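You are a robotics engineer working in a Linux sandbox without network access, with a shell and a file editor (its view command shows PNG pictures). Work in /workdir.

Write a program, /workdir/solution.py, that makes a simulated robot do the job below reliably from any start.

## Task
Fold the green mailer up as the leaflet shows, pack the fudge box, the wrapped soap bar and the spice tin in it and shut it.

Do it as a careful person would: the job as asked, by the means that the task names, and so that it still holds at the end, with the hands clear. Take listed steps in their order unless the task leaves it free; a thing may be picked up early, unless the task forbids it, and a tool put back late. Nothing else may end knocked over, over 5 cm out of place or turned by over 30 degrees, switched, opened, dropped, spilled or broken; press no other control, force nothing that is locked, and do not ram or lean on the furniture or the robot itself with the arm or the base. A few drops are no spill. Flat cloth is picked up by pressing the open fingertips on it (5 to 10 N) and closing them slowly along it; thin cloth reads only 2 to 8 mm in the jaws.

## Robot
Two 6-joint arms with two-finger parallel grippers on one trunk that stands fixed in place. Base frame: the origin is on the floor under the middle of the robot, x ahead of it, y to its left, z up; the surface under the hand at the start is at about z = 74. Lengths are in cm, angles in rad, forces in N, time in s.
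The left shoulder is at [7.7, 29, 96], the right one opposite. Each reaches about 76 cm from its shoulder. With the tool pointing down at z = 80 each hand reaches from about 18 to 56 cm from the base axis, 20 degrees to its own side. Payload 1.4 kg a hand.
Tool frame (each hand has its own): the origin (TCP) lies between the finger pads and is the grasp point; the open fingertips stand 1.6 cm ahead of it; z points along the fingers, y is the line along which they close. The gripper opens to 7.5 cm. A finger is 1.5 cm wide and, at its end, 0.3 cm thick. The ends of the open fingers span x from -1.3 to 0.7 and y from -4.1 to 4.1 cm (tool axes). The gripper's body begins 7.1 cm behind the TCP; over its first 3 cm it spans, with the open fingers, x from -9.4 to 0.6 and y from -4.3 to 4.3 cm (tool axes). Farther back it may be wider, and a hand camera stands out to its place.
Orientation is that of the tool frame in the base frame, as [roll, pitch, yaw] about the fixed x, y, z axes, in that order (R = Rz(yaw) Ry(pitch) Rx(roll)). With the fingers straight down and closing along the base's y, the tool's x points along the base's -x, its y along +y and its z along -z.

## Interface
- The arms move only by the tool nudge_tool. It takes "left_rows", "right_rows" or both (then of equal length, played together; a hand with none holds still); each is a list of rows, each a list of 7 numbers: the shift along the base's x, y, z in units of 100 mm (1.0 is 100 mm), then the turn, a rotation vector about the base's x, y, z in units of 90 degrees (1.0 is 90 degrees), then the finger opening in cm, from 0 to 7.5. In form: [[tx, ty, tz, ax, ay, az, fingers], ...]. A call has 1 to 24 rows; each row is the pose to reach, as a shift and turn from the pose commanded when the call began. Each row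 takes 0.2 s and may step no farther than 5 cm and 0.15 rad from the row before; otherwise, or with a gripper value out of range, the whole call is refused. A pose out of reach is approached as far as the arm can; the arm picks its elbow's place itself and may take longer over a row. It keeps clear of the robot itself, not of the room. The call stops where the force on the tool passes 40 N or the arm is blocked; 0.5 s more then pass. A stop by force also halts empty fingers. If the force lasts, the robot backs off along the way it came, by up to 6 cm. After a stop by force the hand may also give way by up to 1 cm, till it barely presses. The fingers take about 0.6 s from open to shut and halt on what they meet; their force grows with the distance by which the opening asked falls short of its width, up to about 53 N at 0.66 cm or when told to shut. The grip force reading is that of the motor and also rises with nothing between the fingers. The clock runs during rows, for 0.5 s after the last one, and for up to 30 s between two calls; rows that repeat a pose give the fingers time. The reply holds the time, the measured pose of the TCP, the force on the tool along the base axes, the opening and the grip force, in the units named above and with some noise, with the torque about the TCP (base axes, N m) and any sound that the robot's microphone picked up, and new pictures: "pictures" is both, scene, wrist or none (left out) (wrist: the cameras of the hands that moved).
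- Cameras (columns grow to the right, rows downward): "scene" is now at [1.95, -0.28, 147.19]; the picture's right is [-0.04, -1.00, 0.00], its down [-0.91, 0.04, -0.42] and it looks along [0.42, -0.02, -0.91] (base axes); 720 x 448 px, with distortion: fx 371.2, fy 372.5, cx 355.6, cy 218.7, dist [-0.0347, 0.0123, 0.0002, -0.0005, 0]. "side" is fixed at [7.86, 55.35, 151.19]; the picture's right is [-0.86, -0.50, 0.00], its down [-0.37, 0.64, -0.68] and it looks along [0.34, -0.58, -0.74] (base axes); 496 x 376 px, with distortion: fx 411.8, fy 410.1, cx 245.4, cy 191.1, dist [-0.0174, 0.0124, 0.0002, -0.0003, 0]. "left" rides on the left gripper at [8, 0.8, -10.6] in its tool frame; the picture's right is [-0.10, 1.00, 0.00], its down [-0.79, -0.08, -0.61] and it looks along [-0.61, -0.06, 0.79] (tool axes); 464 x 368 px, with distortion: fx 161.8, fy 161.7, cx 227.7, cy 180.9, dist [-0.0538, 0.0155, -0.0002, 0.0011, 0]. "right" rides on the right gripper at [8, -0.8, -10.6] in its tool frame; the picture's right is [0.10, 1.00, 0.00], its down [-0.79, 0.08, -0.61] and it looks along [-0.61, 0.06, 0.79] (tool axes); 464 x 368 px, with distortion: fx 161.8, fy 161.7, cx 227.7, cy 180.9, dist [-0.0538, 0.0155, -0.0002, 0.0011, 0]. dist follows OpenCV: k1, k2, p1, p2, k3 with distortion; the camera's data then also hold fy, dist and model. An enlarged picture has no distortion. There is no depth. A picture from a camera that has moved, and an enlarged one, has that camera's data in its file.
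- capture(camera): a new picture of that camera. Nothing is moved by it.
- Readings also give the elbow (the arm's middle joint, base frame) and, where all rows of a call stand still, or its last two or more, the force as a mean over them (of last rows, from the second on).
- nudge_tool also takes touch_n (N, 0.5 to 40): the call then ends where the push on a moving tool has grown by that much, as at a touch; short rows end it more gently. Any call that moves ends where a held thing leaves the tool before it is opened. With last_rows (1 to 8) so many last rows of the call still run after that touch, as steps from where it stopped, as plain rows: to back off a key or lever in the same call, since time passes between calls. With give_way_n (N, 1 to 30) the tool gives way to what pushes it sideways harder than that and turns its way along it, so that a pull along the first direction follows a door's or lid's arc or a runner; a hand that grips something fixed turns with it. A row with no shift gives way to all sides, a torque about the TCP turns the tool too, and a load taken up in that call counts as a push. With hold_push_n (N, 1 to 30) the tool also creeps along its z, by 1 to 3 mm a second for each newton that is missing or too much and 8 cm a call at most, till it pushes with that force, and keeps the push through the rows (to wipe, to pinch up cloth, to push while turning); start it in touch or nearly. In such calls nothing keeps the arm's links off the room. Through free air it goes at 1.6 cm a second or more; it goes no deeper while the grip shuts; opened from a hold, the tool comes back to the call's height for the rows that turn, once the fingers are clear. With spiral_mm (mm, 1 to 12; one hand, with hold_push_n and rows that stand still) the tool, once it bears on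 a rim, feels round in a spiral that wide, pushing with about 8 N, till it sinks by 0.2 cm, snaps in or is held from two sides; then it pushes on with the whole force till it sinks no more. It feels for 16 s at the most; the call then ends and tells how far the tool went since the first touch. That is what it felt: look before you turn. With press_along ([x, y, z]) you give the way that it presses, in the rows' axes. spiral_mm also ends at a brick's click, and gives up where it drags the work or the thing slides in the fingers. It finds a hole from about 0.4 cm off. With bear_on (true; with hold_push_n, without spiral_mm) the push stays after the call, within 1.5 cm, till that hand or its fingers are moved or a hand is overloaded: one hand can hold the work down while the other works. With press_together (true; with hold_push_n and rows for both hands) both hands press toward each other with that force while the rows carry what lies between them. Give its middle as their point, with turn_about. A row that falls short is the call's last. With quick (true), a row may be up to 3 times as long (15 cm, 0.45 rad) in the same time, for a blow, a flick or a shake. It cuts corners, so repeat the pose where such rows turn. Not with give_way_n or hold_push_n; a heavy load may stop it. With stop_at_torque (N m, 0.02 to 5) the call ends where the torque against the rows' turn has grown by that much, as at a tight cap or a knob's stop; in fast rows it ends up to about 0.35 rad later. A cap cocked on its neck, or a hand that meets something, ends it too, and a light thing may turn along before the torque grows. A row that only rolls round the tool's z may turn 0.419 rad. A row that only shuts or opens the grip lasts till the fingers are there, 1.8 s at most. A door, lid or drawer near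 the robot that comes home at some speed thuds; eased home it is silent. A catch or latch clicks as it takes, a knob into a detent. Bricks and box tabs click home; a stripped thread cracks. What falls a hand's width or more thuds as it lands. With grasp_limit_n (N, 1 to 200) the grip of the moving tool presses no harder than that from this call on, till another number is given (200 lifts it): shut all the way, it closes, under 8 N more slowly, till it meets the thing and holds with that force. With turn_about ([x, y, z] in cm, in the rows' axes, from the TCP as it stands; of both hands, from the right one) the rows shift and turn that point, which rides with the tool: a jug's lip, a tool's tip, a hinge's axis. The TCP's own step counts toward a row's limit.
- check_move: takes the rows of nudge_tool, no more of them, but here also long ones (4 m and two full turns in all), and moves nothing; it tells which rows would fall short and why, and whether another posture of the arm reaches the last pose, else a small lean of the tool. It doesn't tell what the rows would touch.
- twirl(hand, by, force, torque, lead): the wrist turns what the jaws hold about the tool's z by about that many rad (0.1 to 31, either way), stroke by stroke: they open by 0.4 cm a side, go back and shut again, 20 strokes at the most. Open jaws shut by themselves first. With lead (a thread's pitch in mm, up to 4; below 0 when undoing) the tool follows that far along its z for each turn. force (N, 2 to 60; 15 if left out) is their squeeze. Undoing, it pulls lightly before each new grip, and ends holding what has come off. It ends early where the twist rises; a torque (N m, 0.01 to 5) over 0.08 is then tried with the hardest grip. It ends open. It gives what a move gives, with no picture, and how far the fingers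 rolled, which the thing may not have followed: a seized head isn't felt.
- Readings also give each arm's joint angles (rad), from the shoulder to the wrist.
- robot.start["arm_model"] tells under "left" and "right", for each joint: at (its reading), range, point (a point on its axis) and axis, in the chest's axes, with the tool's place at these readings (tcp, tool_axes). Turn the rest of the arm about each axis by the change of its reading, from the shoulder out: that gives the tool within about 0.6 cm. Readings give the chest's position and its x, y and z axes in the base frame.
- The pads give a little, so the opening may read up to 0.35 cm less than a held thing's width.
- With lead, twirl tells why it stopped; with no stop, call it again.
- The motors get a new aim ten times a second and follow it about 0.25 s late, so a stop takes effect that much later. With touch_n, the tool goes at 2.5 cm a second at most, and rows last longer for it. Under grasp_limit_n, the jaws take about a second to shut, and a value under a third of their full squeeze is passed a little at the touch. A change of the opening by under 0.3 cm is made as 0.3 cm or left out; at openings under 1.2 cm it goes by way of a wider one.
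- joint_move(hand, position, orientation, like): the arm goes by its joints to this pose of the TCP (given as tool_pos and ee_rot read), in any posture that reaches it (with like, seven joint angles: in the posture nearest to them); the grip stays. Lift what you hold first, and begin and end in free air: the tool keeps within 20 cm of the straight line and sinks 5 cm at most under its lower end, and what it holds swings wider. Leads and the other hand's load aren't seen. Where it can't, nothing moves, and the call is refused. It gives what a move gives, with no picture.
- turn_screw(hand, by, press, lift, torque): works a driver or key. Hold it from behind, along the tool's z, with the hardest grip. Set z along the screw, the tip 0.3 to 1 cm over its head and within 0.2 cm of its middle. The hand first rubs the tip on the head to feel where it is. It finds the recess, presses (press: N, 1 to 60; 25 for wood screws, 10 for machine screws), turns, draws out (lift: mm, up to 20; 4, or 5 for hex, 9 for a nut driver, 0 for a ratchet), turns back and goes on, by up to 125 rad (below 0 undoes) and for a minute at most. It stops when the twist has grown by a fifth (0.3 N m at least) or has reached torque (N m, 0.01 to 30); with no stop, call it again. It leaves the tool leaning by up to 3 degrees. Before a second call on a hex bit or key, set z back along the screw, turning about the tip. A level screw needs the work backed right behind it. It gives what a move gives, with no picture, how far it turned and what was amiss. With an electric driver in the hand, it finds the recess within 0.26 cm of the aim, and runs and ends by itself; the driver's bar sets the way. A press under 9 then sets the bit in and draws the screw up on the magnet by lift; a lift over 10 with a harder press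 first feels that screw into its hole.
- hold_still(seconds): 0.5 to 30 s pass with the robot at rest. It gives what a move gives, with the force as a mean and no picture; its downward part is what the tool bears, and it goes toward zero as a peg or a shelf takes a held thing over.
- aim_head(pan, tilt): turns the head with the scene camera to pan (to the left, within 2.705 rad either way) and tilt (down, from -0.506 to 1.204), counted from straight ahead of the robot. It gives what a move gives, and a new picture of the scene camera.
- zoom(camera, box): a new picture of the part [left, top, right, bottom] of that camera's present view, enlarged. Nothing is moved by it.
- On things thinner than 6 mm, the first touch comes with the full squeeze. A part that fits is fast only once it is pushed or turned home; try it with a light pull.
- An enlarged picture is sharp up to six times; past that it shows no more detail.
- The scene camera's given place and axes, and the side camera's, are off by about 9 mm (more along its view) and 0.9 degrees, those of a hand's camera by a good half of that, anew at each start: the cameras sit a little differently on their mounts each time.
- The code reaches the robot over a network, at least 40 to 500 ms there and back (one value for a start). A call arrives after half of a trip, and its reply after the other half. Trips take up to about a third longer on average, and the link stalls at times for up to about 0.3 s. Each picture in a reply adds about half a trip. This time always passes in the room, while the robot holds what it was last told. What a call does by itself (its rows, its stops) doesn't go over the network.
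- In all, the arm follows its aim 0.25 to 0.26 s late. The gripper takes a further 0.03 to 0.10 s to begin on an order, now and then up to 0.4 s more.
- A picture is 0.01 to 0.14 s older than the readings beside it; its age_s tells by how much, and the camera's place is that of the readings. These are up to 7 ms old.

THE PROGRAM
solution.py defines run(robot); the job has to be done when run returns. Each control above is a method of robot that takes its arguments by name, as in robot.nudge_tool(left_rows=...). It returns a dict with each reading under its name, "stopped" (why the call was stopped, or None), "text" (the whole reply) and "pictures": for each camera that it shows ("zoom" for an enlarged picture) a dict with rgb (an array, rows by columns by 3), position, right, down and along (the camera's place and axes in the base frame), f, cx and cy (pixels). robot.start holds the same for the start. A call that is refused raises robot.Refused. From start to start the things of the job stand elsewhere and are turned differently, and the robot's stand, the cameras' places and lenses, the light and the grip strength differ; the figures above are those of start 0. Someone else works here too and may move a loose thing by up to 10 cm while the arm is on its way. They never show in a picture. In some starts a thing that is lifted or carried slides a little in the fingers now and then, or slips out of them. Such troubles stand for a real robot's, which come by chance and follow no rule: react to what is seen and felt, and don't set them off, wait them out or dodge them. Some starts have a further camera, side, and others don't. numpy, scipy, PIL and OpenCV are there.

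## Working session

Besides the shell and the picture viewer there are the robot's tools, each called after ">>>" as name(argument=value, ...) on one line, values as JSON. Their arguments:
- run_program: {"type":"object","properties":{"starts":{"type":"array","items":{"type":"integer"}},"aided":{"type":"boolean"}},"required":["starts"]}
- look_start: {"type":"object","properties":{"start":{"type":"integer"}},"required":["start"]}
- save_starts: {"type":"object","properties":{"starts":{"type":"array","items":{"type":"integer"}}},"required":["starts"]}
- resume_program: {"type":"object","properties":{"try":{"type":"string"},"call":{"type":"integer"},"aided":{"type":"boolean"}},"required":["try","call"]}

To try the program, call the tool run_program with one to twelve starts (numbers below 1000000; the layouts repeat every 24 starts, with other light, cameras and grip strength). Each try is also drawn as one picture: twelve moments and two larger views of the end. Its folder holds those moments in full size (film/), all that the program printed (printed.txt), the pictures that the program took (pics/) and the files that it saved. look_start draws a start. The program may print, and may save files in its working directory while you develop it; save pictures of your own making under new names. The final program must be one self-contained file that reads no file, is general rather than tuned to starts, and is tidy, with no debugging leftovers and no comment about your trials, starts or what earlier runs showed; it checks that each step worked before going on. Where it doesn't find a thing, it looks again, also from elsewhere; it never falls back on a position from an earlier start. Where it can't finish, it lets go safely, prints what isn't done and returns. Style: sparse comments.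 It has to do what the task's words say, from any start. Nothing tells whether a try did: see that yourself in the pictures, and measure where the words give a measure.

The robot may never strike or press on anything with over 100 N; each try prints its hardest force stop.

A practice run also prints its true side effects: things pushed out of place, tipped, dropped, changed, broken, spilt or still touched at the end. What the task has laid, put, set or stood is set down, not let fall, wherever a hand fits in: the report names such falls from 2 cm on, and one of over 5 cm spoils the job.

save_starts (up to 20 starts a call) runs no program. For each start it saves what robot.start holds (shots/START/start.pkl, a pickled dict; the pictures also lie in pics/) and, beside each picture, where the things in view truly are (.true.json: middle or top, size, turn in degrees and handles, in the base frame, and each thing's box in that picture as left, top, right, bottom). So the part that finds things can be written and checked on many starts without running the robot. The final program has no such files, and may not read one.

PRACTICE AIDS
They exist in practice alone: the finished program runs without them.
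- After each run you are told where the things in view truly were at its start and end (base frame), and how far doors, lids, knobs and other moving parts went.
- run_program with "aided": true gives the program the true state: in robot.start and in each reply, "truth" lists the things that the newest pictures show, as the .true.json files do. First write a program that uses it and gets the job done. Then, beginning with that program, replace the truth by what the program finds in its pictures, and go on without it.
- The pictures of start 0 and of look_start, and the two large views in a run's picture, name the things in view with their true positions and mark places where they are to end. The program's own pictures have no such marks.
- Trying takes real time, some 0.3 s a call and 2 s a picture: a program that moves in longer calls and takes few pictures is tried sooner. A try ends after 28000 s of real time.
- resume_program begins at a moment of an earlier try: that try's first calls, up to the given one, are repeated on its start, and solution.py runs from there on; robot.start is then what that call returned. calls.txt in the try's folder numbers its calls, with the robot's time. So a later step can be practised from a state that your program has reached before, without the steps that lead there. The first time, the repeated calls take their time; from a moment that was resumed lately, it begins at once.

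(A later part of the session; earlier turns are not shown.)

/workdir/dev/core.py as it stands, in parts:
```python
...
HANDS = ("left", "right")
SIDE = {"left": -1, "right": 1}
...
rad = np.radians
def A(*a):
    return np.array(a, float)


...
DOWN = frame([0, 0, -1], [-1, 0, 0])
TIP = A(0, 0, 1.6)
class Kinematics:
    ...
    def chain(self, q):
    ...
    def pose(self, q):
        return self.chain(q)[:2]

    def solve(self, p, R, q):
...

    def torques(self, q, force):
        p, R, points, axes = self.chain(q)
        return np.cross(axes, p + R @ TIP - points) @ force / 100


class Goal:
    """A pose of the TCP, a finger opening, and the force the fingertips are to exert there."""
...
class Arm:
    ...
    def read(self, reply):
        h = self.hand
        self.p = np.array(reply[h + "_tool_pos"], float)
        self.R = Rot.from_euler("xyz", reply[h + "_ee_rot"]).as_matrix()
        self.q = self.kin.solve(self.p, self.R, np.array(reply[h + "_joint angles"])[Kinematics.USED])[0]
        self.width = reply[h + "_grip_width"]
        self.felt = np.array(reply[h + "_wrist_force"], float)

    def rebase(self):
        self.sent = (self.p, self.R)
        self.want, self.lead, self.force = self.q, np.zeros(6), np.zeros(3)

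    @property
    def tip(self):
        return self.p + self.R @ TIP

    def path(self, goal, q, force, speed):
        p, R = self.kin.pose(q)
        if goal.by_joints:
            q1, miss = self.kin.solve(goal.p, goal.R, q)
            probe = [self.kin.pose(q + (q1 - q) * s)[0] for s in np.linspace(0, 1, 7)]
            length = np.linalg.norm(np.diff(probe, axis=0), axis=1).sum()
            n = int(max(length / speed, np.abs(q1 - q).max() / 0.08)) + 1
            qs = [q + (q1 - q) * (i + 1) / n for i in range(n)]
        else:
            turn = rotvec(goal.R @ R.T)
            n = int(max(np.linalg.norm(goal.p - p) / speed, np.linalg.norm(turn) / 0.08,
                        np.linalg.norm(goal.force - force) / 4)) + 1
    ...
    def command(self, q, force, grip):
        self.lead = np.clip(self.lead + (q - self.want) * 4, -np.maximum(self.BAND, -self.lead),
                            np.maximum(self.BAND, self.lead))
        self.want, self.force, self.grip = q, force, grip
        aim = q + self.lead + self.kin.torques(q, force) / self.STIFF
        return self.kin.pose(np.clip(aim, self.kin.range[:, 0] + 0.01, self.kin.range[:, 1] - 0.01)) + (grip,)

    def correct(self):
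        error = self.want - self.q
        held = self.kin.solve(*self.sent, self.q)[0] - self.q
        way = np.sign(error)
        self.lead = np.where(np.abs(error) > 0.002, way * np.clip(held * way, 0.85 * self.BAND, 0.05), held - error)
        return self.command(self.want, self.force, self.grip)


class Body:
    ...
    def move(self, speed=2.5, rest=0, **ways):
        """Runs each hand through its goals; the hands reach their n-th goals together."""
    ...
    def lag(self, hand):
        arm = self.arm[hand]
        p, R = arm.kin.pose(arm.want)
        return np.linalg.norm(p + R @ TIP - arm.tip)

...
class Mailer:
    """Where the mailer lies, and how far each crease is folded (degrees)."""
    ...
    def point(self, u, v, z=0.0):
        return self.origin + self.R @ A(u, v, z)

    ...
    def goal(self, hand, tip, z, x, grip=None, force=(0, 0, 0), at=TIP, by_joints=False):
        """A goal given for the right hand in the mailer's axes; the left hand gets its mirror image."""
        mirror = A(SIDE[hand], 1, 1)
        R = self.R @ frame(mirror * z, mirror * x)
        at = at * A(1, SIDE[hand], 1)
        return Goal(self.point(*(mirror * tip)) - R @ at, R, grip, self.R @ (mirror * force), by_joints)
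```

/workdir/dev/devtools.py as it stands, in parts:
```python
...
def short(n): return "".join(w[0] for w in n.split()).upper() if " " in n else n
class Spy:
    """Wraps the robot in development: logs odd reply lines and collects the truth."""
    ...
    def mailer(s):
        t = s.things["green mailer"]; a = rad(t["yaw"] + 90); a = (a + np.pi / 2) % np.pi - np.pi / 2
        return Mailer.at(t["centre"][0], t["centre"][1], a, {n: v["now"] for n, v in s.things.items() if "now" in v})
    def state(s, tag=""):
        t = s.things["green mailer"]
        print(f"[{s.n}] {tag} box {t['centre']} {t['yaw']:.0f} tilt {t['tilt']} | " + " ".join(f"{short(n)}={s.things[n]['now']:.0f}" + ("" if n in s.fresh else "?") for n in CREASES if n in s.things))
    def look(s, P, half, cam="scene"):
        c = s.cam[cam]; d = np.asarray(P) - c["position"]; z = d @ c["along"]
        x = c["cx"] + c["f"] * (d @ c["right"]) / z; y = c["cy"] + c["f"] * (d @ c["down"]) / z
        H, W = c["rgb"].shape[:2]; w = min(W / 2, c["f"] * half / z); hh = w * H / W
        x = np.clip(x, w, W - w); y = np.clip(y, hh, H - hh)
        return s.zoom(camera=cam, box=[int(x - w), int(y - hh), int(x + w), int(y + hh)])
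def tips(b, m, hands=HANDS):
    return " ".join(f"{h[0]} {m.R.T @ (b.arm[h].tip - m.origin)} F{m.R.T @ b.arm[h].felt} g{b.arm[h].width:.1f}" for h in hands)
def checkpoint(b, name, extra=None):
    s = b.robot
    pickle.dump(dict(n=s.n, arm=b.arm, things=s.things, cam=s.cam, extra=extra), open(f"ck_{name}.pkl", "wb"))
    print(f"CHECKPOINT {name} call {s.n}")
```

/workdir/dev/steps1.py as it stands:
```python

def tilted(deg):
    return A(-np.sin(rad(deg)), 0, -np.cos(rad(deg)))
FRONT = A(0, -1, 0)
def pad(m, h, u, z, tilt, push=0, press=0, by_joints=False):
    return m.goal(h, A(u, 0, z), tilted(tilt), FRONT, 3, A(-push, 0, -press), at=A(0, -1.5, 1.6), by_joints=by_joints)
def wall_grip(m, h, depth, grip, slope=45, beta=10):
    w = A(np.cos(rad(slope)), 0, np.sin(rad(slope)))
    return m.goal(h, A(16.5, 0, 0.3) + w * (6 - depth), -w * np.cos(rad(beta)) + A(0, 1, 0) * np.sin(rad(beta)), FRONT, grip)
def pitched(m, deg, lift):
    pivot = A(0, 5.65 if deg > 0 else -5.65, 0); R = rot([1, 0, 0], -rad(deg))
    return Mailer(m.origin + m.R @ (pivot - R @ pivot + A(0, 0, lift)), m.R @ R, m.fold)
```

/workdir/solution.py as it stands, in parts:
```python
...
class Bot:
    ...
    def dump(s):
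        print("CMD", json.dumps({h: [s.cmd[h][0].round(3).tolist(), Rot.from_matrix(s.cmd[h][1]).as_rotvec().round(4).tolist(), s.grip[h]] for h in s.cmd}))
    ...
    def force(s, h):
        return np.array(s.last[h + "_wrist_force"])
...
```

View /workdir/pics/leaf.png

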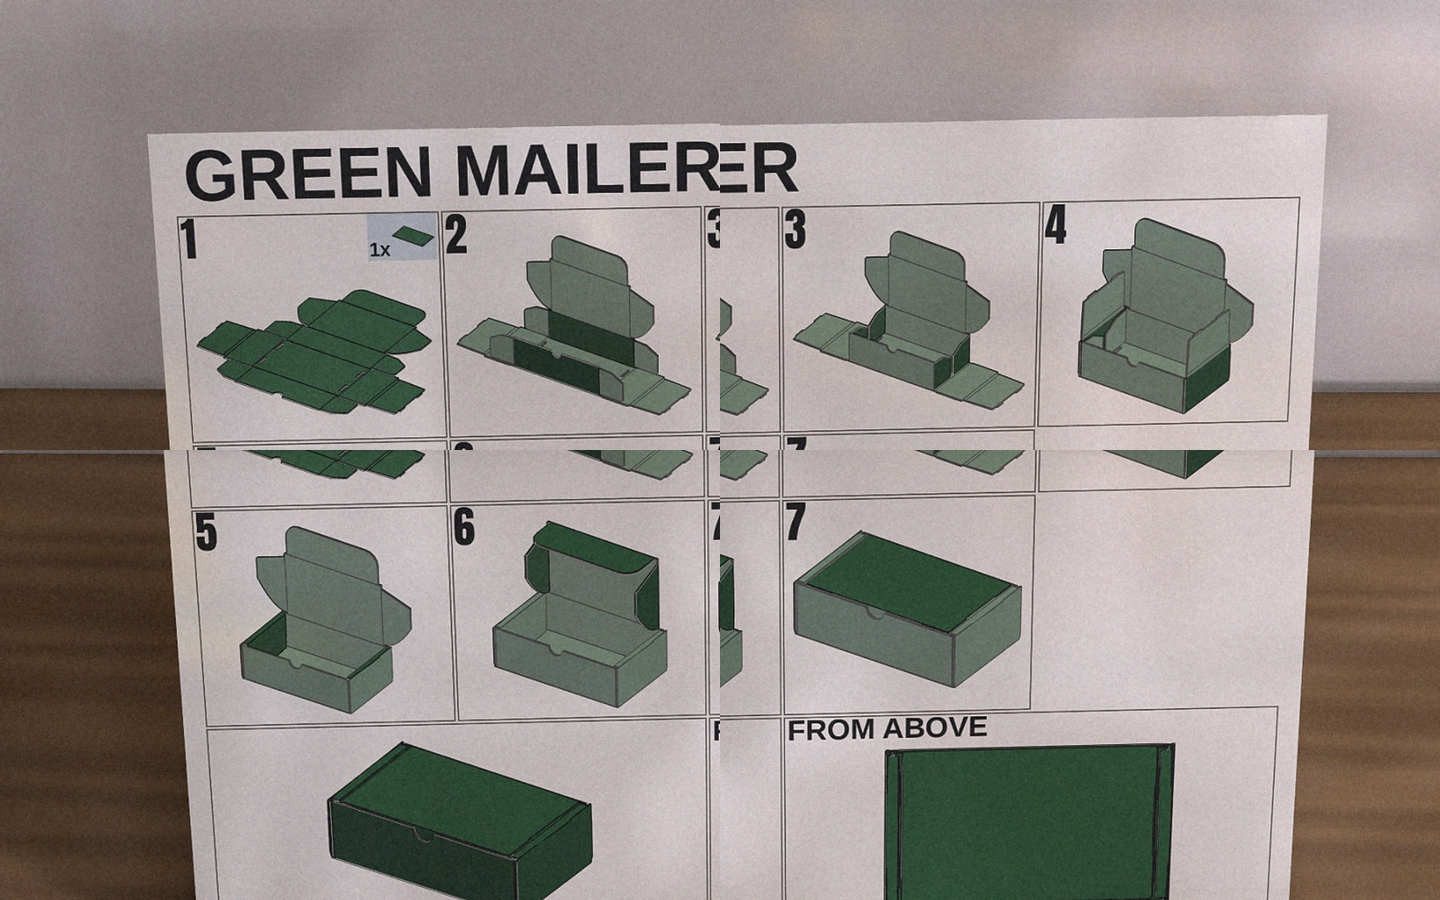

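View /workdir/runs/013_start7/pics/000_side.png

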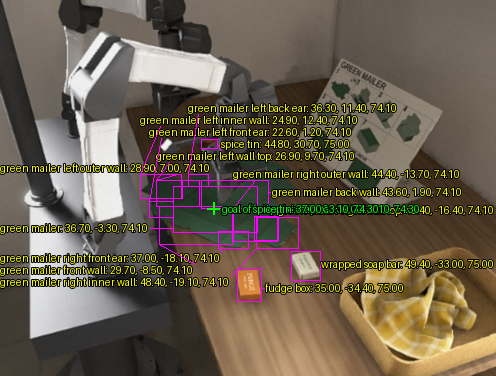

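```bash
cd /workdir; python3 - <<'E'
s=open('dev/devtools.py').read()
i=s.index('def checkpoint')
s=s[:i]+'''def checkpoint(b, name, extra=None):
    s = b.robot
    st = {k: v for k, v in s.start.items() if k != "pictures"}
    pickle.dump(dict(n=s.n, start=st, arm={h: {k: v for k, v in vars(a).items() if k != "kin"} for h, a in b.arm.items()}, things=s.things, cam=s.cam, extra=extra), open(f"ck_{name}.pkl", "wb"))
    print(f"CHECKPOINT {name} call {s.n}")
def begin(robot, resume=None):
    s = Spy(robot)
    if not resume: return Body(s), s, None
    ck = pickle.load(open("/workdir/runs/%s/ck_%s.pkl" % resume, "rb"))
    s.start = ck["start"]; s.things = ck["things"] | s.things; s.cam = ck["cam"] | s.cam; s.n = ck["n"]
    b = Body(s)
    for h, a in b.arm.items(): vars(a).update(ck["arm"][h])
    return b, s, ck["extra"]
def see(b, tag, half=30, side=True):
    s = b.robot; m = s.mailer(); P = m.point(0, 4, 3)
    if side and "side" in s.cam: s.look(P, half, "side")
    f = set(s.fresh); s.look(P, half); s.fresh |= f
    s.state(tag); return s.mailer()
'''
open('dev/devtools.py','w').write(s)
E
cat > dev/exp07.py <<'E'

def park(b):
    b.move(speed=4, **{h: [Goal(A(27, -SIDE[h] * 40, 98), DOWN, 0, by_joints=True)] for h in HANDS})
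def drag(b, m, to):
    def at(m, z, press=0, pull=A(0, 0, 0), **k):
        return {h: m.goal(h, A(9, 0, z), A(0, 0, -1), FRONT, 0, A(0, 0, -press), **k) for h in HANDS}
    def seq(*gs): return {h: [g[h] for g in gs] for h in HANDS}
    b.move(speed=4, **seq(at(m, 6, by_joints=True)))
    b.move(speed=1.5, rest=1, **seq(at(m, 0.3), at(m, 0.3, 8)))
    print("down", tips(b, m))
    n = 5
    ms = [Mailer.at(*(m.origin + (to.origin - m.origin) * s)[:2], m.turn + (to.turn - m.turn) * s) for s in np.arange(1, n + 1) / n]
    b.move(speed=1.5, rest=1, **seq(*[at(k, 0.3, 8) for k in ms]))
    print("there", tips(b, to))
    b.move(speed=1.5, **seq(at(to, 0.3), at(to, 5)))
def seq(*gs): return {h: [g(h) for g in gs] for h in HANDS}
def run(robot):
    b, s, _ = begin(robot)
    park(b); m = see(b, "start")
    drag(b, m, Mailer.at(30, 0, 0))
    m = see(b, "dragged")
    checkpoint(b, "dragged")
    b.move(speed=3, **seq(lambda h: pad(m, h, 24.2, 5, 12, by_joints=True)))
    print("above", tips(b, m), [b.lag(h) for h in HANDS])
    b.move(speed=1, **seq(lambda h: pad(m, h, 24.2, 0, 12), lambda h: pad(m, h, 24.2, 0, 12, 0, 2)))
    print("down", tips(b, m), [b.lag(h) for h in HANDS])
    b.move(speed=1, **seq(lambda h: pad(m, h, 22.5, 0, 14, 2, 2), lambda h: pad(m, h, 22.5, 0, 18, 11, 1)))
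    print("squeeze", tips(b, m), [b.lag(h) for h in HANDS])
    for a in (10, 25, 40, 55, 70):
        u, z = 16.4 + 6.15 * np.cos(rad(a)), 6.15 * np.sin(rad(a))
        b.move(speed=0.7, **seq(lambda h: pad(m, h, u, z - 0.3, 18 + a * 0.1, 11 - a * 0.1, -1 - a * 0.02)))
        print(a, round(u, 1), round(z, 1), tips(b, m), [round(b.lag(h), 2) for h in HANDS]); s.state()
    see(b, "held")
    b.move(speed=1, **seq(lambda h: pad(m, h, 21, 7, 25), lambda h: pad(m, h, 25, 9, 25)))
    m = see(b, "released")
    checkpoint(b, "squeezed")
E
cat dev/core.py dev/devtools.py dev/steps1.py dev/exp07.py > solution.py
```

```text
(no output)
```

>>> run_program(starts=[7], aided=true)

```text
start 7: the program ran to its end; ended at 36 s after 22 calls; force stops 0; side effects: none; picture: runs/014_start7/film.png
truly, at the start (base frame, cm): green mailer middle [36.7, -3.3, 74.1], turned -53.0 degrees; fudge box middle [35.0, -34.4, 75.0], turned -104.0 degrees; green mailer inside top [37.0, -3.1, 74.3], turned -53.0 degrees; wrapped soap bar middle [49.4, -33.0, 75.0], turned -94.0 degrees; spice tin middle [44.8, 30.7, 75.0], turned -104.0 degrees; green mailer right front ear middle [37.0, -18.1, 74.1], turned to -0.0 degrees (shut 90.0, open 0.0); green mailer front wall middle [29.7, -8.5, 74.1], turned to 0.0 degrees (shut 90.0, open 0.0); green mailer right outer wall middle [44.4, -13.7, 74.1], turned to -0.0 degrees (shut 90.0, open 0.0); green mailer right wall top middle [46.4, -16.4, 74.1], turned to 0.0 degrees (shut 90.0, open 0.0); green mailer left outer wall middle [28.9, 7.0, 74.1], turned to -0.0 degrees (shut 90.0, open 0.0); green mailer left wall top middle [26.9, 9.7, 74.1], turned to 0.0 degrees (shut 90.0, open 0.0); green mailer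 right inner wall middle [48.4, -19.1, 74.1], turned to 0.0 degrees (shut 90.0, open 0.0); green mailer left front ear middle [22.6, 1.2, 74.1], turned to -0.0 degrees (shut 90.0, open 0.0); green mailer left inner wall middle [24.9, 12.4, 74.1], turned to 0.0 degrees (shut 90.0, open 0.0); green mailer left back ear middle [36.3, 11.4, 74.1], turned to 0.0 degrees (shut 90.0, open 0.0); green mailer back wall middle [43.6, 1.9, 74.1], turned to -0.0 degrees (shut 90.0, open 0.0)
truly, at the end (base frame, cm): green mailer middle [33.7, -2.0, 74.2], turned -73.0 degrees; fudge box middle [35.0, -34.4, 75.0], turned -104.0 degrees; green mailer inside top [34.0, -1.9, 74.3], turned -73.0 degrees; wrapped soap bar middle [49.4, -33.0, 75.0], turned -94.0 degrees; spice tin middle [44.8, 30.7, 75.0], turned -104.0 degrees; green mailer right inner wall middle [39.5, -20.7, 74.2], turned to 0.0 degrees (shut 90.0, open 0.0); green mailer left inner wall middle [27.8, 16.7, 74.2], turned to 0.1 degrees (shut 90.0, open 0.0); green mailer right wall top middle [38.5, -17.5, 74.2], turned to 0.0 degrees (shut 90.0, open 0.0); green mailer left wall top middle [28.8, 13.5, 74.2], turned to 0.1 degrees (shut 90.0, open 0.0); green mailer right outer wall middle [37.5, -14.3, 74.2], turned to 0.0 degrees (shut 90.0, open 0.0); green mailer left outer wall middle [29.8, 10.3, 74.2], turned to 0.1 degrees (shut 90.0, open 0.0); green mailer right front ear middle [29.1, -16.0, 74.2], turned to 0.0 degrees (shut 90.0, open 0.0); green mailer left front ear middle [21.9, 6.9, 74.2], turned to 0.1 degrees (shut 90.0, open 0.0); green mailer right back ear middle [45.4, -10.9, 74.2], turned to 0.1 degrees (shut 90.0, open 0.0); green mailer left back ear middle [38.2, 12.0, 74.2],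 turned to 0.1 degrees (shut 90.0, open 0.0); green mailer right lid wing middle [53.5, -7.3, 74.2], turned to 0.0 degrees (shut 90.0, open 0.0)
truly, parts that move: green mailer right front ear turns from 90 (shut) to 0 (open) degrees: -0 at the start, -0 to -0 on the way, 0 at the end; green mailer front wall turns from 90 (shut) to 0 (open) degrees: 0 at the start, 0 to 0.1 on the way, 0.1 at the end; green mailer right outer wall turns from 90 (shut) to 0 (open) degrees: -0 at the start, -0 to -0 on the way, 0 at the end; green mailer right wall top turns from 90 (shut) to 0 (open) degrees: 0 at the start, 0 to 0 on the way, 0 at the end; green mailer left outer wall turns from 90 (shut) to 0 (open) degrees: -0 at the start, -0 to 0.1 on the way, 0.1 at the end; green mailer left wall top turns from 90 (shut) to 0 (open) degrees: 0 at the start, 0 to 0.1 on the way, 0.1 at the end; green mailer right inner wall turns from 90 (shut) to 0 (open) degrees: 0 at the start, 0 to 0 on the way, 0 at the end; green mailer left front ear turns from 90 (shut) to 0 (open) degrees: -0 at the start, -0 to 0.1 on the way, 0.1 at the end
r [9.18 4.   0.37] F[1.7 4.7 6.4] g0.0
[9] dragged box [33.0, -1.5, 74.2] -72 tilt 0 | front=0 back=0 LO=-0 LT=0 LI=0 LFE=0 LBE=0 LW=0? RO=0 RT=-0 RI=-0 RFE=0 RBE=0?
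CHECKPOINT dragged call 9
above l [-22.72  -0.2    5.23] F[ 0.4   1.24 -0.7 ] g3.0 r [22.69 -0.07  5.47] F[-0.97 -1.68  0.1 ] g3.0 [np.float64(0.21336244960219236), np.float64(0.18405699493971955)]
  >>[11] left hand out of reach, approached as far as the arm can: row 5 (row 5: the arm would meet the robot's body; short by 0.5 cm and 0.0 rad)
down l [-22.72  -0.28   0.63] F[ 0.44 -0.25  1.1 ] g3.0 r [22.61  0.02  0.41] F[-0.5  -0.26  3.  ] g3.0 [np.float64(0.00013045915355539063), np.float64(0.15555498183627156)]
squeeze l [-17.04   1.52   2.13] F[-0.13  0.88 -1.3 ] g3.0 r [16.27 -1.15  2.1 ] F[ 0.62 -2.62  0.8 ] g3.0 [np.float64(4.621144202854832), np.float64(5.204683091701861)]
10 22.5 1.1 l [-16.92   1.13   3.18] F[ 0.6   0.54 -1.2 ] g3.0 r [16.09 -1.16  2.84] F[-0.48  0.15 -1.  ] g3.0 [np.float64(4.68), np.float64(5.32)]
[13]  box [33.7, -2.0, 74.2] -73 tilt 0 | front=0 back=0? LO=0 LT=0 LI=0 LFE=0 LBE=0 LW=0? RO=0 RT=0 RI=0 RFE=0 RBE=0 RW=0?
25 22.0 2.6 l [-16.82   1.18   4.85] F[ 0.57 -0.5  -2.1 ] g3.0 r [16.14 -1.04  4.44] F[ 0.32  0.   -1.4 ] g3.0 [np.float64(4.43), np.float64(4.83)]
[14]  box [33.7, -2.0, 74.2] -73 tilt 0 | front=0 back=0? LO=0 LT=0 LI=0 LFE=0 LBE=0 LW=0? RO=0 RT=0 RI=0 RFE=0 RBE=0 RW=0?
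40 21.1 4.0 l [-16.51   0.95   6.1 ] F[-0.28 -0.54 -1.5 ] g3.0 r [15.96 -0.8   5.84] F[ 0.35 -0.22 -0.3 ] g3.0 [np.float64(3.84), np.float64(4.17)]
[15]  box [33.7, -2.0, 74.2] -73 tilt 0 | front=0 back=0? LO=0 LT=0 LI=0 LFE=0 LBE=0 LW=0? RO=0 RT=0 RI=0 RFE=0 RBE=0 RW=0?
55 19.9 5.0 l [-15.96   0.54   6.98] F[ 1.01  0.83 -1.4 ] g3.0 r [15.63 -0.55  6.93] F[ 0.57 -0.19 -1.  ] g3.0 [np.float64(3.11), np.float64(3.38)]
[16]  box [33.7, -2.0, 74.2] -73 tilt 0 | front=0 back=0? LO=0 LT=0 LI=0 LFE=0 LBE=0 LW=0? RO=0 RT=0 RI=0 RFE=0 RBE=0 RW=0?
70 18.5 5.8 l [-15.     0.55   7.64] F[-0.67  0.22 -0.9 ] g3.0 r [14.89 -0.48  7.46] F[0.16 3.42 0.  ] g3.0 [np.float64(2.69), np.float64(2.67)]
[17]  box [33.7, -2.0, 74.2] -73 tilt 0 | front=0 back=0? LO=0 LT=0 LI=0 LFE=0 LBE=0 LW=0? RO=0 RT=0 RI=0 RFE=0 RBE=0 RW=0?
[19] held box [33.7, -2.0, 74.2] -73 tilt 0 | front=0 back=0? LO=0 LT=0 LI=0 LFE=0 LBE=0 LW=0? RO=0 RT=0 RI=0 RFE=0 RBE=0 RW=0?
[22] released box [33.7, -2.0, 74.2] -73 tilt 0 | front=0? back=0? LO=0 LT=0 LI=0 LFE=0 LBE=0 LW=0? RO=0 RT=0 RI=0 RFE=0 RBE=0 RW=0
CHECKPOINT squeezed call 22
```

```bash
cd /workdir; head -12 runs/014_start7/printed.txt | cut -c1-250; ls runs/014_start7/pics runs/014_start7/film
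```

```text
[3] start box [36.7, -3.3, 74.1] -53 tilt 0 | front=0 back=-0? LO=-0 LT=0 LI=0 LFE=-0? LBE=0 LW=0 RO=-0 RT=0 RI=0 RFE=-0
down l [-9.39 -0.02  0.14] F[-0.6 -0.3 11.5] g0.0 r [ 8.92 -0.05  0.24] F[-1.66  0.62 10.3 ] g0.0
there l [-7.51  0.83  0.2 ] F[3.5 0.7 7.3] g0.0 r [9.18 4.   0.37] F[1.7 4.7 6.4] g0.0
[9] dragged box [33.0, -1.5, 74.2] -72 tilt 0 | front=0 back=0 LO=-0 LT=0 LI=0 LFE=0 LBE=0 LW=0? RO=0 RT=-0 RI=-0 RFE=0 RBE=0?
CHECKPOINT dragged call 9
above l [-22.72  -0.2    5.23] F[ 0.4   1.24 -0.7 ] g3.0 r [22.69 -0.07  5.47] F[-0.97 -1.68  0.1 ] g3.0 [np.float64(0.21336244960219236), np.float64(0.18405699493971955)]
  >>[11] left hand out of reach, approached as far as the arm can: row 5 (row 5: the arm would meet the robot's body; short by 0.5 cm and 0.0 rad)
down l [-22.72  -0.28   0.63] F[ 0.44 -0.25  1.1 ] g3.0 r [22.61  0.02  0.41] F[-0.5  -0.26  3.  ] g3.0 [np.float64(0.00013045915355539063), np.float64(0.15555498183627156)]
squeeze l [-17.04   1.52   2.13] F[-0.13  0.88 -1.3 ] g3.0 r [16.27 -1.15  2.1 ] F[ 0.62 -2.62  0.8 ] g3.0 [np.float64(4.621144202854832), np.float64(5.204683091701861)]
10 22.5 1.1 l [-16.92   1.13   3.18] F[ 0.6   0.54 -1.2 ] g3.0 r [16.09 -1.16  2.84] F[-0.48  0.15 -1.  ] g3.0 [np.float64(4.68), np.float64(5.32)]
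[13]  box [33.7, -2.0, 74.2] -73 tilt 0 | front=0 back=0? LO=0 LT=0 LI=0 LFE=0 LBE=0 LW=0? RO=0 RT=0 RI=0 RFE=0 RBE=0 RW=0?
25 22.0 2.6 l [-16.82   1.18   4.85] F[ 0.57 -0.5  -2.1 ] g3.0 r [16.14 -1.04  4.44] F[ 0.32  0.   -1.4 ] g3.0 [np.float64(4.43), np.float64(4.83)]
runs/014_start7/film:
00_0s.png
01_10s.png
02_10s.png
03_15s.png
04_15s.png
05_21s.png
06_21s.png
07_28s.png
08_28s.png
09_35s.png
10_35s.png
11_36s.png

runs/014_start7/pics:
000_left.json
000_left.png
000_right.json
000_right.png
000_scene.json
000_scene.png
000_side.json
000_side.png
002_zoom.json
002_zoom.png
003_zoom.json
003_zoom.png
010_zoom.json
010_zoom.png
011_zoom.json
011_zoom.png
022_zoom.json
022_zoom.png
023_zoom.json
023_zoom.png
026_zoom.json
026_zoom.png
027_zoom.json
027_zoom.png
```

View /workdir/runs/014_start7/film.png

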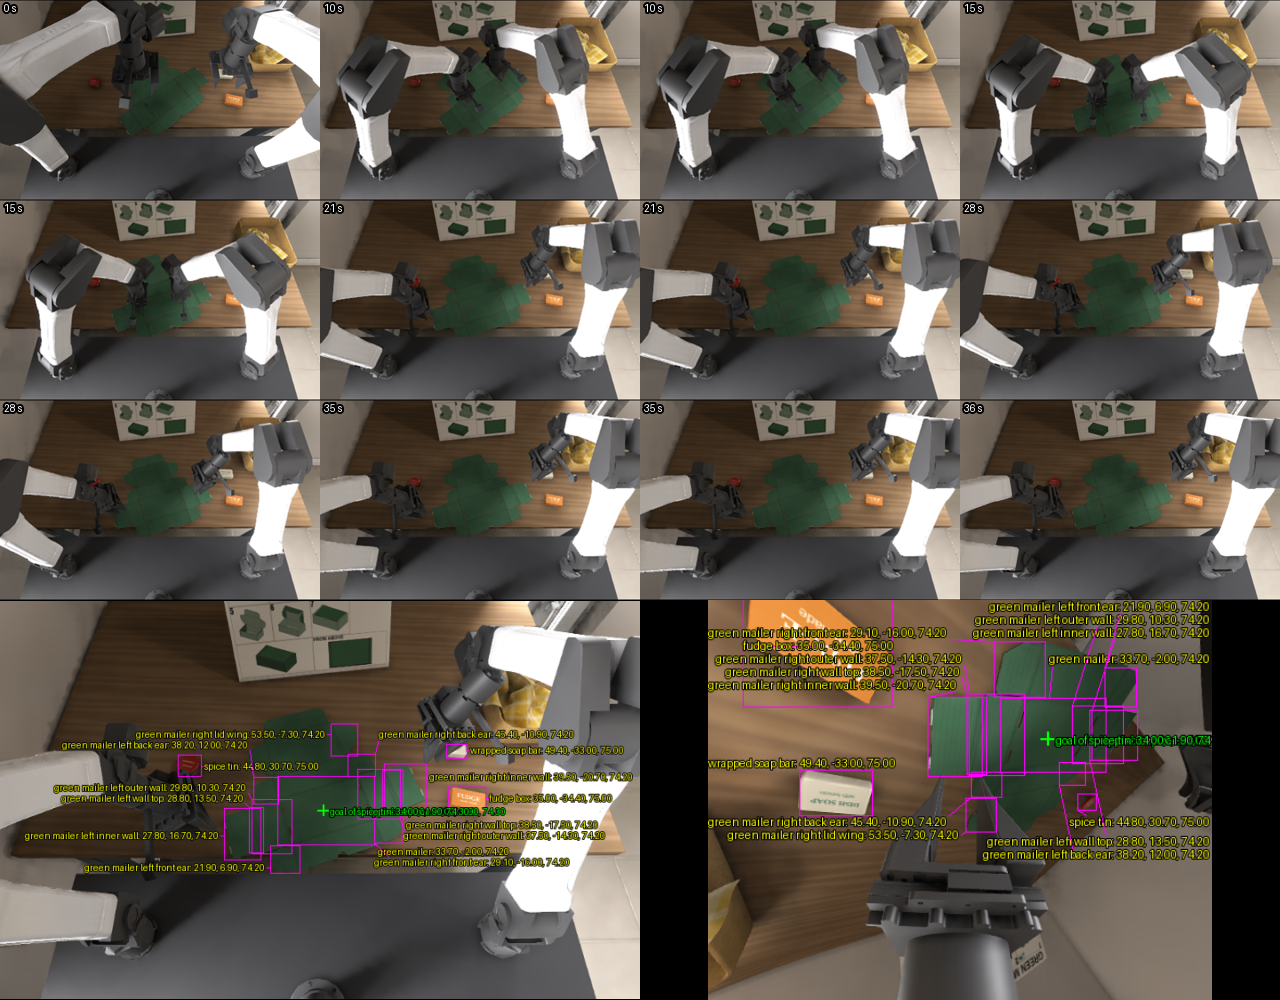

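```bash
cd /workdir; python3 - <<'E'
s=open('dev/core.py').read()
s=s.replace('''    def torques(self, q, force):
        p, R, points, axes = self.chain(q)
        return np.cross(axes, p + R @ TIP - points) @ force / 100
''','''    def levers(self, q):
        p, R, points, axes = self.chain(q)
        return np.cross(axes, p + R @ TIP - points)
''')
s=s.replace("self.kin.torques(q, force) / self.STIFF","self.kin.levers(q) @ force / 100 / self.STIFF")
s=s.replace('''    def correct(self):''','''    @property
    def exerted(self):
        """The force that the fingertips exert, judged by how far they fall short."""
        p, R = self.kin.pose(self.want)
        levers = self.kin.levers(self.q)
        return self.force + np.linalg.solve(levers.T / self.STIFF @ levers / 100, p + R @ TIP - self.tip)

    def correct(self):''')
open('dev/core.py','w').write(s)
s=open('dev/devtools.py').read()
s+='''LOG = []
_take = Body.take
def _logtake(b, r):
    _take(b, r)
    for h, a in b.arm.items(): LOG.append(dict(h=h, n=b.robot.n, q=a.q, cmd=a.kin.solve(*a.sent, a.q)[0], F=a.felt, M=np.array(r[h + "_moment"]), want=a.want, ff=a.force, lead=a.lead, stop=r["stopped"]))
    pickle.dump(LOG, open("log.pkl", "wb"))
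    return r
Body.take = _logtake
def tips(b, m, hands=HANDS):
    return " ".join(f"{h[0]} {np.round(m.R.T @ (b.arm[h].tip - m.origin), 1)} F{np.round(m.R.T @ b.arm[h].felt)} X{np.round(m.R.T @ b.arm[h].exerted)} g{b.arm[h].width:.1f}" for h in hands)
'''
open('dev/devtools.py','w').write(s)
E
cat > dev/exp07.py <<'E'

def park(b):
    b.move(speed=4, **{h: [Goal(A(27, -SIDE[h] * 40, 98), DOWN, 0, by_joints=True)] for h in HANDS})
def seq(*gs): return {h: [g(h) for g in gs] for h in HANDS}
def drag(b, m, to):
    def at(m, z, press=0, pull=None, **k):
        def goal(h):
            g = m.goal(h, A(10, 0, z), A(0, 0, -1), FRONT, 0, A(0, 0, -press), **k)
            if pull: g.force[:2] = pull[h][:2]
            return g
        return goal
    b.move(speed=4, **seq(at(m, 6, by_joints=True)))
    b.move(speed=1.5, rest=1, **seq(at(m, 0.3), at(m, 0.3, 6)))
    print("down", tips(b, m))
    n = 5
    for s in list(np.arange(1, n + 1) / n) + [1, 1]:
        k = Mailer.at(*(m.origin + (to.origin - m.origin) * s)[:2], m.turn + (to.turn - m.turn) * s)
        b.move(speed=1.5, **seq(at(k, 0.3, 6, {h: b.arm[h].exerted for h in HANDS})))
        print("on", tips(b, k)); b.robot.state()
    b.move(speed=1.5, **seq(at(to, 0.3), at(to, 5)))
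def run(robot):
    b, s, _ = begin(robot)
    park(b); m = see(b, "start")
    drag(b, m, Mailer.at(30, 0, 0))
    m = see(b, "dragged")
    checkpoint(b, "dragged")
    b.move(speed=3, **seq(lambda h: pad(m, h, 24.2, 5, 12, by_joints=True)))
    print("above", tips(b, m))
    b.move(speed=1, **seq(lambda h: pad(m, h, 24.2, 0, 12), lambda h: pad(m, h, 24.2, 0, 12, 0, 4)))
    print("down", tips(b, m))
    b.move(speed=1, **seq(lambda h: pad(m, h, 22.5, 0, 14, 3, 4)))
    print("touch", tips(b, m))
    b.move(speed=1, **seq(lambda h: pad(m, h, 22.5, 0, 18, 11, 3)))
    print("squeeze", tips(b, m))
    for a in (0, 10, 25, 40, 55, 70):
        u, z = 16.4 + 6.15 * np.cos(rad(a)), 6.15 * np.sin(rad(a))
        b.move(speed=0.7, **seq(lambda h: pad(m, h, u, z - 0.3, 18 + a * 0.1, 11 - a * 0.1, -1 - a * 0.02)))
        print(a, round(u, 1), round(z, 1), tips(b, m)); s.state()
    see(b, "held")
    b.move(speed=1, **seq(lambda h: pad(m, h, 21, 7, 25), lambda h: pad(m, h, 25, 9, 25)))
    m = see(b, "released")
    checkpoint(b, "squeezed")
E
cat dev/core.py dev/devtools.py dev/steps1.py dev/exp07.py > solution.py
```

```text
(no output)
```

>>> run_program(starts=[7], aided=true)

```text
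start 7: the program ran to its end; ended at 42 s after 30 calls; force stops 0; side effects: none; picture: runs/015_start7/film.png
truly, at the start (base frame, cm): green mailer middle [36.7, -3.3, 74.1], turned -53.0 degrees; fudge box middle [35.0, -34.4, 75.0], turned -104.0 degrees; green mailer inside top [37.0, -3.1, 74.3], turned -53.0 degrees; wrapped soap bar middle [49.4, -33.0, 75.0], turned -94.0 degrees; spice tin middle [44.8, 30.7, 75.0], turned -104.0 degrees; green mailer right front ear middle [37.0, -18.1, 74.1], turned to -0.0 degrees (shut 90.0, open 0.0); green mailer front wall middle [29.7, -8.5, 74.1], turned to 0.0 degrees (shut 90.0, open 0.0); green mailer right outer wall middle [44.4, -13.7, 74.1], turned to -0.0 degrees (shut 90.0, open 0.0); green mailer right wall top middle [46.4, -16.4, 74.1], turned to 0.0 degrees (shut 90.0, open 0.0); green mailer left outer wall middle [28.9, 7.0, 74.1], turned to -0.0 degrees (shut 90.0, open 0.0); green mailer left wall top middle [26.9, 9.7, 74.1], turned to 0.0 degrees (shut 90.0, open 0.0); green mailer right inner wall middle [48.4, -19.1, 74.1], turned to 0.0 degrees (shut 90.0, open 0.0); green mailer left front ear middle [22.6, 1.2, 74.1], turned to -0.0 degrees (shut 90.0, open 0.0); green mailer left inner wall middle [24.9, 12.4, 74.1], turned to 0.0 degrees (shut 90.0, open 0.0); green mailer left back ear middle [36.3, 11.4, 74.1], turned to 0.0 degrees (shut 90.0, open 0.0); green mailer back wall middle [43.6, 1.9, 74.1], turned to -0.0 degrees (shut 90.0, open 0.0)
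truly, at the end (base frame, cm): green mailer middle [32.9, 2.7, 74.2], turned -88.0 degrees; fudge box middle [35.0, -34.4, 75.0], turned -104.0 degrees; green mailer inside top [33.3, 2.7, 74.3], turned -88.0 degrees; wrapped soap bar middle [49.4, -33.0, 75.0], turned -94.0 degrees; spice tin middle [44.8, 30.7, 75.0], turned -104.0 degrees; green mailer left inner wall middle [32.3, 22.3, 74.2], turned to -0.0 degrees (shut 90.0, open 0.0); green mailer left wall top middle [32.4, 18.9, 74.2], turned to 0.0 degrees (shut 90.0, open 0.0); green mailer right inner wall middle [33.5, -16.9, 74.2], turned to -0.0 degrees (shut 90.0, open 0.0); green mailer left outer wall middle [32.5, 15.6, 74.1], turned to -0.0 degrees (shut 90.0, open 0.0); green mailer right wall top middle [33.4, -13.6, 74.2], turned to 0.0 degrees (shut 90.0, open 0.0); green mailer left front ear middle [24.0, 14.4, 74.2], turned to 0.1 degrees (shut 90.0, open 0.0); green mailer left back ear middle [41.1, 14.9, 74.2], turned to 0.1 degrees (shut 90.0, open 0.0); green mailer right outer wall middle [33.3, -10.2, 74.2], turned to 0.0 degrees (shut 90.0, open 0.0); green mailer right front ear middle [24.7, -9.6, 74.2], turned to 0.1 degrees (shut 90.0, open 0.0); green mailer right back ear middle [41.8, -9.0, 74.2], turned to 0.1 degrees (shut 90.0, open 0.0); green mailer left lid wing middle [49.9, 14.2, 74.2], turned to 0.1 degrees (shut 90.0, open 0.0)
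truly, parts that move: green mailer right front ear turns from 90 (shut) to 0 (open) degrees: -0 at the start, -0 to 0.1 on the way, 0.1 at the end; green mailer front wall turns from 90 (shut) to 0 (open) degrees: 0 at the start, 0 to 0.1 on the way, 0.1 at the end; green mailer right outer wall turns from 90 (shut) to 0 (open) degrees: -0 at the start, -0 to -0 on the way, 0 at the end; green mailer right wall top turns from 90 (shut) to 0 (open) degrees: 0 at the start, 0 to 0 on the way, 0 at the end; green mailer left outer wall turns from 90 (shut) to 0 (open) degrees: -0 at the start, -0 to -0 on the way, -0 at the end; green mailer left wall top turns from 90 (shut) to 0 (open) degrees: 0 at the start, 0 to 0.1 on the way, 0 at the end; green mailer right inner wall turns from 90 (shut) to 0 (open) degrees: 0 at the start, 0 to 0 on the way, -0 at the end; green mailer left front ear turns from 90 (shut) to 0 (open) degrees: -0 at the start, -0 to 0.1 on the way, 0.1 at the end
12]  box [31.8, -0.7, 74.2] -81 tilt 0 | front=0 back=0? LO=0 LT=0 LI=0 LFE=0 LBE=0 LW=0? RO=0 RT=0 RI=0 RFE=0 RBE=0
[15] dragged box [32.3, -0.9, 74.2] -86 tilt 0 | front=0 back=0? LO=-0 LT=0 LI=0 LFE=0 LBE=0 LW=0? RO=0 RT=0 RI=0 RFE=0 RBE=0
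CHECKPOINT dragged call 15
above l [-22.8  -0.2   5.2] F[ 0.  1. -1.] X[-0.  0.  1.] g3.0 r [22.8 -0.   5. ] F[ 0.  3. -0.] X[ 0. -0.  2.] g3.0
down l [-22.8  -0.5   0.1] F[0. 0. 7.] X[-0.  1. -2.] g3.0 r [22.7 -0.3  0.4] F[ 0. -2.  9.] X[-0.  0. -5.] g3.0
touch l [-22.4  -0.5   0.1] F[-8. -1. 10.] X[ 6.  0. -4.] g3.1 r [22.4 -0.4  0.4] F[ 7. -1. 11.] X[-6.  0. -6.] g3.0
squeeze l [-17.5   0.7   1.5] F[ 0. -1.  1.] X[-1. -0.  3.] g3.0 r [18.  -0.4  1. ] F[0. 0. 3.] X[-1.  0.  1.] g3.0
0 22.5 0.0 l [-16.9   0.6   1.8] F[-1.  0.  2.] X[-3.  0.  5.] g3.0 r [16.9 -0.3  1.5] F[-0.  0.  1.] X[2. 0. 4.] g3.0
[20]  box [32.9, 2.7, 74.2] -88 tilt 0 | front=0 back=0? LO=-0 LT=0 LI=-0 LFE=0 LBE=0 LW=0? RO=0 RT=0 RI=-0 RFE=0 RBE=0 RW=0?
10 22.5 1.1 l [-17.1  -0.1   2.8] F[ 0.  1. -1.] X[-3.  1.  4.] g3.0 r [17.  -0.7  2.7] F[-1. -1. -2.] X[2. 1. 3.] g3.0
[21]  box [32.9, 2.7, 74.2] -88 tilt 0 | front=0 back=0? LO=-0 LT=0 LI=-0 LFE=0 LBE=0 LW=0? RO=0 RT=0 RI=-0 RFE=0 RBE=0 RW=0?
25 22.0 2.6 l [-17.1   0.3   4.4] F[ 1. -0. -2.] X[-2.  0.  3.] g3.0 r [17.  -0.4  4.2] F[-0.  0. -2.] X[2. 0. 2.] g3.0
[22]  box [32.9, 2.7, 74.2] -88 tilt 0 | front=0 back=0? LO=-0 LT=0 LI=-0 LFE=0 LBE=0 LW=0? RO=0 RT=0 RI=-0 RFE=0 RBE=0 RW=0?
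40 21.1 4.0 l [-16.9   0.4   5.7] F[ 0.  0. -1.] X[-1.  0.  1.] g3.0 r [16.8 -0.4  5.4] F[-0.  0. -1.] X[1. 0. 2.] g3.0
[23]  box [32.9, 2.7, 74.2] -88 tilt 0 | front=0 back=0? LO=-0 LT=0 LI=-0 LFE=0 LBE=0 LW=0? RO=0 RT=0 RI=-0 RFE=0 RBE=0 RW=0?
55 19.9 5.0 l [-16.2   0.2   6.7] F[-1. -0. -1.] X[-1.  0.  1.] g3.0 r [16.2 -0.4  6.4] F[ 0.  0. -1.] X[1. 0. 2.] g3.0
[24]  box [32.9, 2.7, 74.2] -88 tilt 0 | front=0 back=0? LO=-0 LT=0 LI=-0 LFE=0 LBE=0 LW=0? RO=0 RT=0 RI=-0 RFE=0 RBE=0 RW=0?
70 18.5 5.8 l [-15.2   0.    7.3] F[-1. -0. -2.] X[-1.  1.  1.] g3.0 r [15.3 -0.2  7.1] F[ 0.  0. -1.] X[1. 0. 1.] g3.0
[25]  box [32.9, 2.7, 74.2] -88 tilt 0 | front=0 back=0? LO=-0 LT=0 LI=-0 LFE=0 LBE=0 LW=0? RO=0 RT=0 RI=-0 RFE=0 RBE=0 RW=0?
[27] held box [32.9, 2.7, 74.2] -88 tilt 0 | front=0 back=0? LO=-0 LT=0 LI=-0 LFE=0 LBE=0 LW=0? RO=0 RT=0 RI=-0 RFE=0 RBE=0 RW=0?
[30] released box [32.9, 2.7, 74.2] -88 tilt 0 | front=0? back=0? LO=-0 LT=0 LI=-0 LFE=0 LBE=0 LW=0 RO=0 RT=0 RI=-0 RFE=0 RBE=0 RW=0?
CHECKPOINT squeezed call 30
```

```bash
cd /workdir; head -16 runs/015_start7/printed.txt | cut -c1-200; cat > dev/fitk.py <<'E'
exec(open('/workdir/dev/plan.py').read())
L=[]
for r in sys.argv[1:]: L+=pickle.load(open(f'/workdir/runs/{r}/log.pkl','rb'))
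S=pickle.load(open('/workdir/shots/7/start.pkl','rb'))
K={h: Kinematics(S["arm_model"][h], np.array(S["chest position"])) for h in HANDS}
D=[];T=[]
for e in L:
    if e['stop']: continue
    p,R,pts,ax=K[e['h']].chain(e['q'])
    tau=np.cross(ax,p-pts)@e['F']/100+ax@e['M']
    D.append(e['cmd']-e['q']);T.append(-tau)
D=np.array(D);T=np.array(T)
for j in range(6):
    k=(D[:,j]@T[:,j])/(D[:,j]@D[:,j]); print(j,'K',round(k,1),'res',np.std(T[:,j]-k*D[:,j]).round(3),'range',D[:,j].min().round(3),D[:,j].max().round(3), 'corr',np.corrcoef(D[:,j],T[:,j])[0,1].round(3))
E
python3 dev/fitk.py 015_start7
```

```text
[3] start box [36.7, -3.3, 74.1] -53 tilt 0 | front=0 back=-0? LO=-0 LT=0 LI=0 LFE=-0? LBE=0 LW=0 RO=-0 RT=0 RI=0 RFE=-0
down l [-10.4  -0.1   0.2] F[ 0.  0. 11.] X[ 0.  0. -5.] g0.0 r [10.  -0.1  0.3] F[-2. -1.  8.] X[-0.  0. -6.] g0.0
on l [-9.2 -0.4  0.2] F[ 3. -2.  5.] X[-1.  1. -4.] g0.0 r [11.1  1.9  0.3] F[2. 4. 5.] X[-2. -2. -5.] g0.0
[6]  box [36.7, -3.3, 74.1] -53 tilt 0 | front=0? back=0 LO=0 LT=0 LI=-0 LFE=0 LBE=0 LW=0? RO=0 RT=-0 RI=-0 RFE=0 RBE=0
on l [-9.5  0.2  0.2] F[ 3. -2.  3.] X[-2.  1. -5.] g0.0 r [10.6  1.1  0.4] F[ 1.  5. 11.] X[-3. -4. -6.] g0.0
[7]  box [35.4, -2.5, 74.1] -61 tilt 0 | front=0 back=0? LO=-0 LT=0 LI=0 LFE=0 LBE=0 LW=0? RO=0 RT=0 RI=0 RFE=0 RBE=0
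on l [-9.8  0.4  0.2] F[3. 1. 6.] X[-3.  0. -5.] g0.0 r [10.4 -1.1  0.2] F[2. 4. 6.] X[-3. -3. -6.] g0.0
[8]  box [34.1, -1.9, 74.1] -69 tilt 0 | front=0 back=0? LO=0 LT=0 LI=0 LFE=0 LBE=0 LW=0? RO=0 RT=0 RI=0 RFE=0 RBE=0
on l [-9.9  0.4  0.2] F[4. 1. 6.] X[-3. -1. -5.] g0.0 r [10.3 -0.7  0.1] F[1. 3. 4.] X[-3. -3. -5.] g0.0
[9]  box [32.9, -1.3, 74.2] -76 tilt 0 | front=0 back=0? LO=-0 LT=0 LI=0 LFE=0 LBE=0 LW=0? RO=0 RT=0 RI=0 RFE=0 RBE=0
on l [-10.    0.4   0.2] F[4. 2. 8.] X[-2. -2. -5.] g0.0 r [10.4  0.1  0.2] F[2. 4. 2.] X[-3. -3. -5.] g0.0
[10]  box [31.9, -0.8, 74.2] -81 tilt 0 | front=0 back=0? LO=0 LT=0 LI=0 LFE=0 LBE=0 LW=0? RO=0 RT=0 RI=0 RFE=0 RBE=0
on l [-10.    0.4   0.2] F[3. 3. 5.] X[-2. -2. -5.] g0.0 r [10.4  0.1  0.2] F[2. 5. 5.] X[-4. -4. -5.] g0.0
[11]  box [31.9, -0.8, 74.2] -81 tilt 0 | front=0 back=0? LO=0 LT=0 LI=0 LFE=0 LBE=0 LW=0? RO=0 RT=0 RI=0 RFE=0 RBE=0
on l [-10.1   0.3   0.2] F[3. 3. 4.] X[-2. -3. -6.] g0.0 r [10.3 -0.   0.1] F[2. 6. 5.] X[-4. -4. -5.] g0.0
[12]  box [31.8, -0.7, 74.2] -81 tilt 0 | front=0 back=0? LO=0 LT=0 LI=0 LFE=0 LBE=0 LW=0? RO=0 RT=0 RI=0 RFE=0 RBE=0
0 K 44.3 res 0.26 range -0.018 0.036 corr 0.894
1 K 52.1 res 0.936 range -0.029 0.047 corr 0.742
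2 K 64.1 res 0.511 range -0.017 0.043 corr 0.897
3 K 15.0 res 0.305 range -0.065 0.057 corr 0.766
4 K 9.2 res 0.16 range -0.089 0.077 corr 0.908
5 K 5.3 res 0.057 range -0.039 0.064 corr 0.924
```

```bash
cd /workdir; cat >> dev/fitk.py <<'E'
im=np.full((640,960,3),255,np.uint8)
H=[e['h'] for e in L if not e['stop']]
for j in range(6):
    ox,oy=160+320*(j%3),160+320*(j//3); sx=140/np.abs(D[:,j]).max(); sy=140/np.abs(T[:,j]).max()
    cv2.line(im,(ox-150,oy),(ox+150,oy),(0,0,0));cv2.line(im,(ox,oy-150),(ox,oy+150),(0,0,0))
    cv2.putText(im,f"j{j} d{np.abs(D[:,j]).max():.3f} t{np.abs(T[:,j]).max():.2f}",(ox-150,oy-140),0,0.45,(0,0,0))
    for d,t,h in zip(D[:,j],T[:,j],H): cv2.circle(im,(int(ox+d*sx),int(oy-t*sy)),3,(255,0,0) if h=='left' else (0,0,255),-1)
cv2.imwrite('/workdir/pics/m.png',im)
E
python3 dev/fitk.py 015_start7 >/dev/null
```

```text
(no output)
```

View /workdir/pics/m.png

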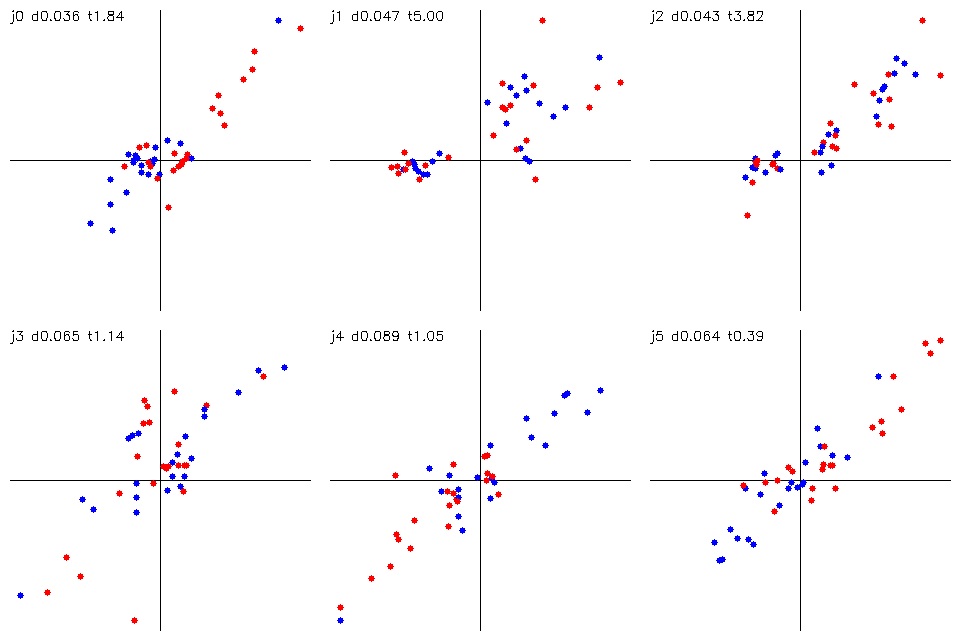

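```bash
cd /workdir; cat > dev/exp08.py <<'E'
def seq(*gs): return {h: [g(h) for g in gs] for h in HANDS}
def run(robot):
    b, s, _ = begin(robot)
    m = Mailer.at(42, 0, 0)
    def at(z, f=(0, 0, 0), **k): return lambda h: m.goal(h, A(26, 12, z), A(0, 0, -1), FRONT, 0, A(*f), **k)
    m = Mailer.at(27, 1, 0)
    b.move(speed=4, **seq(at(8, by_joints=True)))
    b.move(speed=1.5, **seq(at(0.5)))
    for f in [(0, 0, -z) for z in (0, 2, 4, 8, 12, 16, 20, 16, 12, 8, 12, 16, 20)] + [(x, 0, -20) for x in (2, 4, 6, 8, 10, 6, 2, -2, -6, -10, -6, 0)] + [(0, x, -20) for x in (2, 4, 6, 8, 10, 6, 2, -2, -6, -10, -6, 0)]:
        b.move(rest=2, **seq(at(0, f)))
        print(f, tips(b, m))
    b.move(speed=1.5, **seq(at(0), at(8)))
    for i in range(30): print()
E
cat dev/core.py dev/devtools.py dev/steps1.py dev/exp08.py > solution.py
```

```text
(no output)
```

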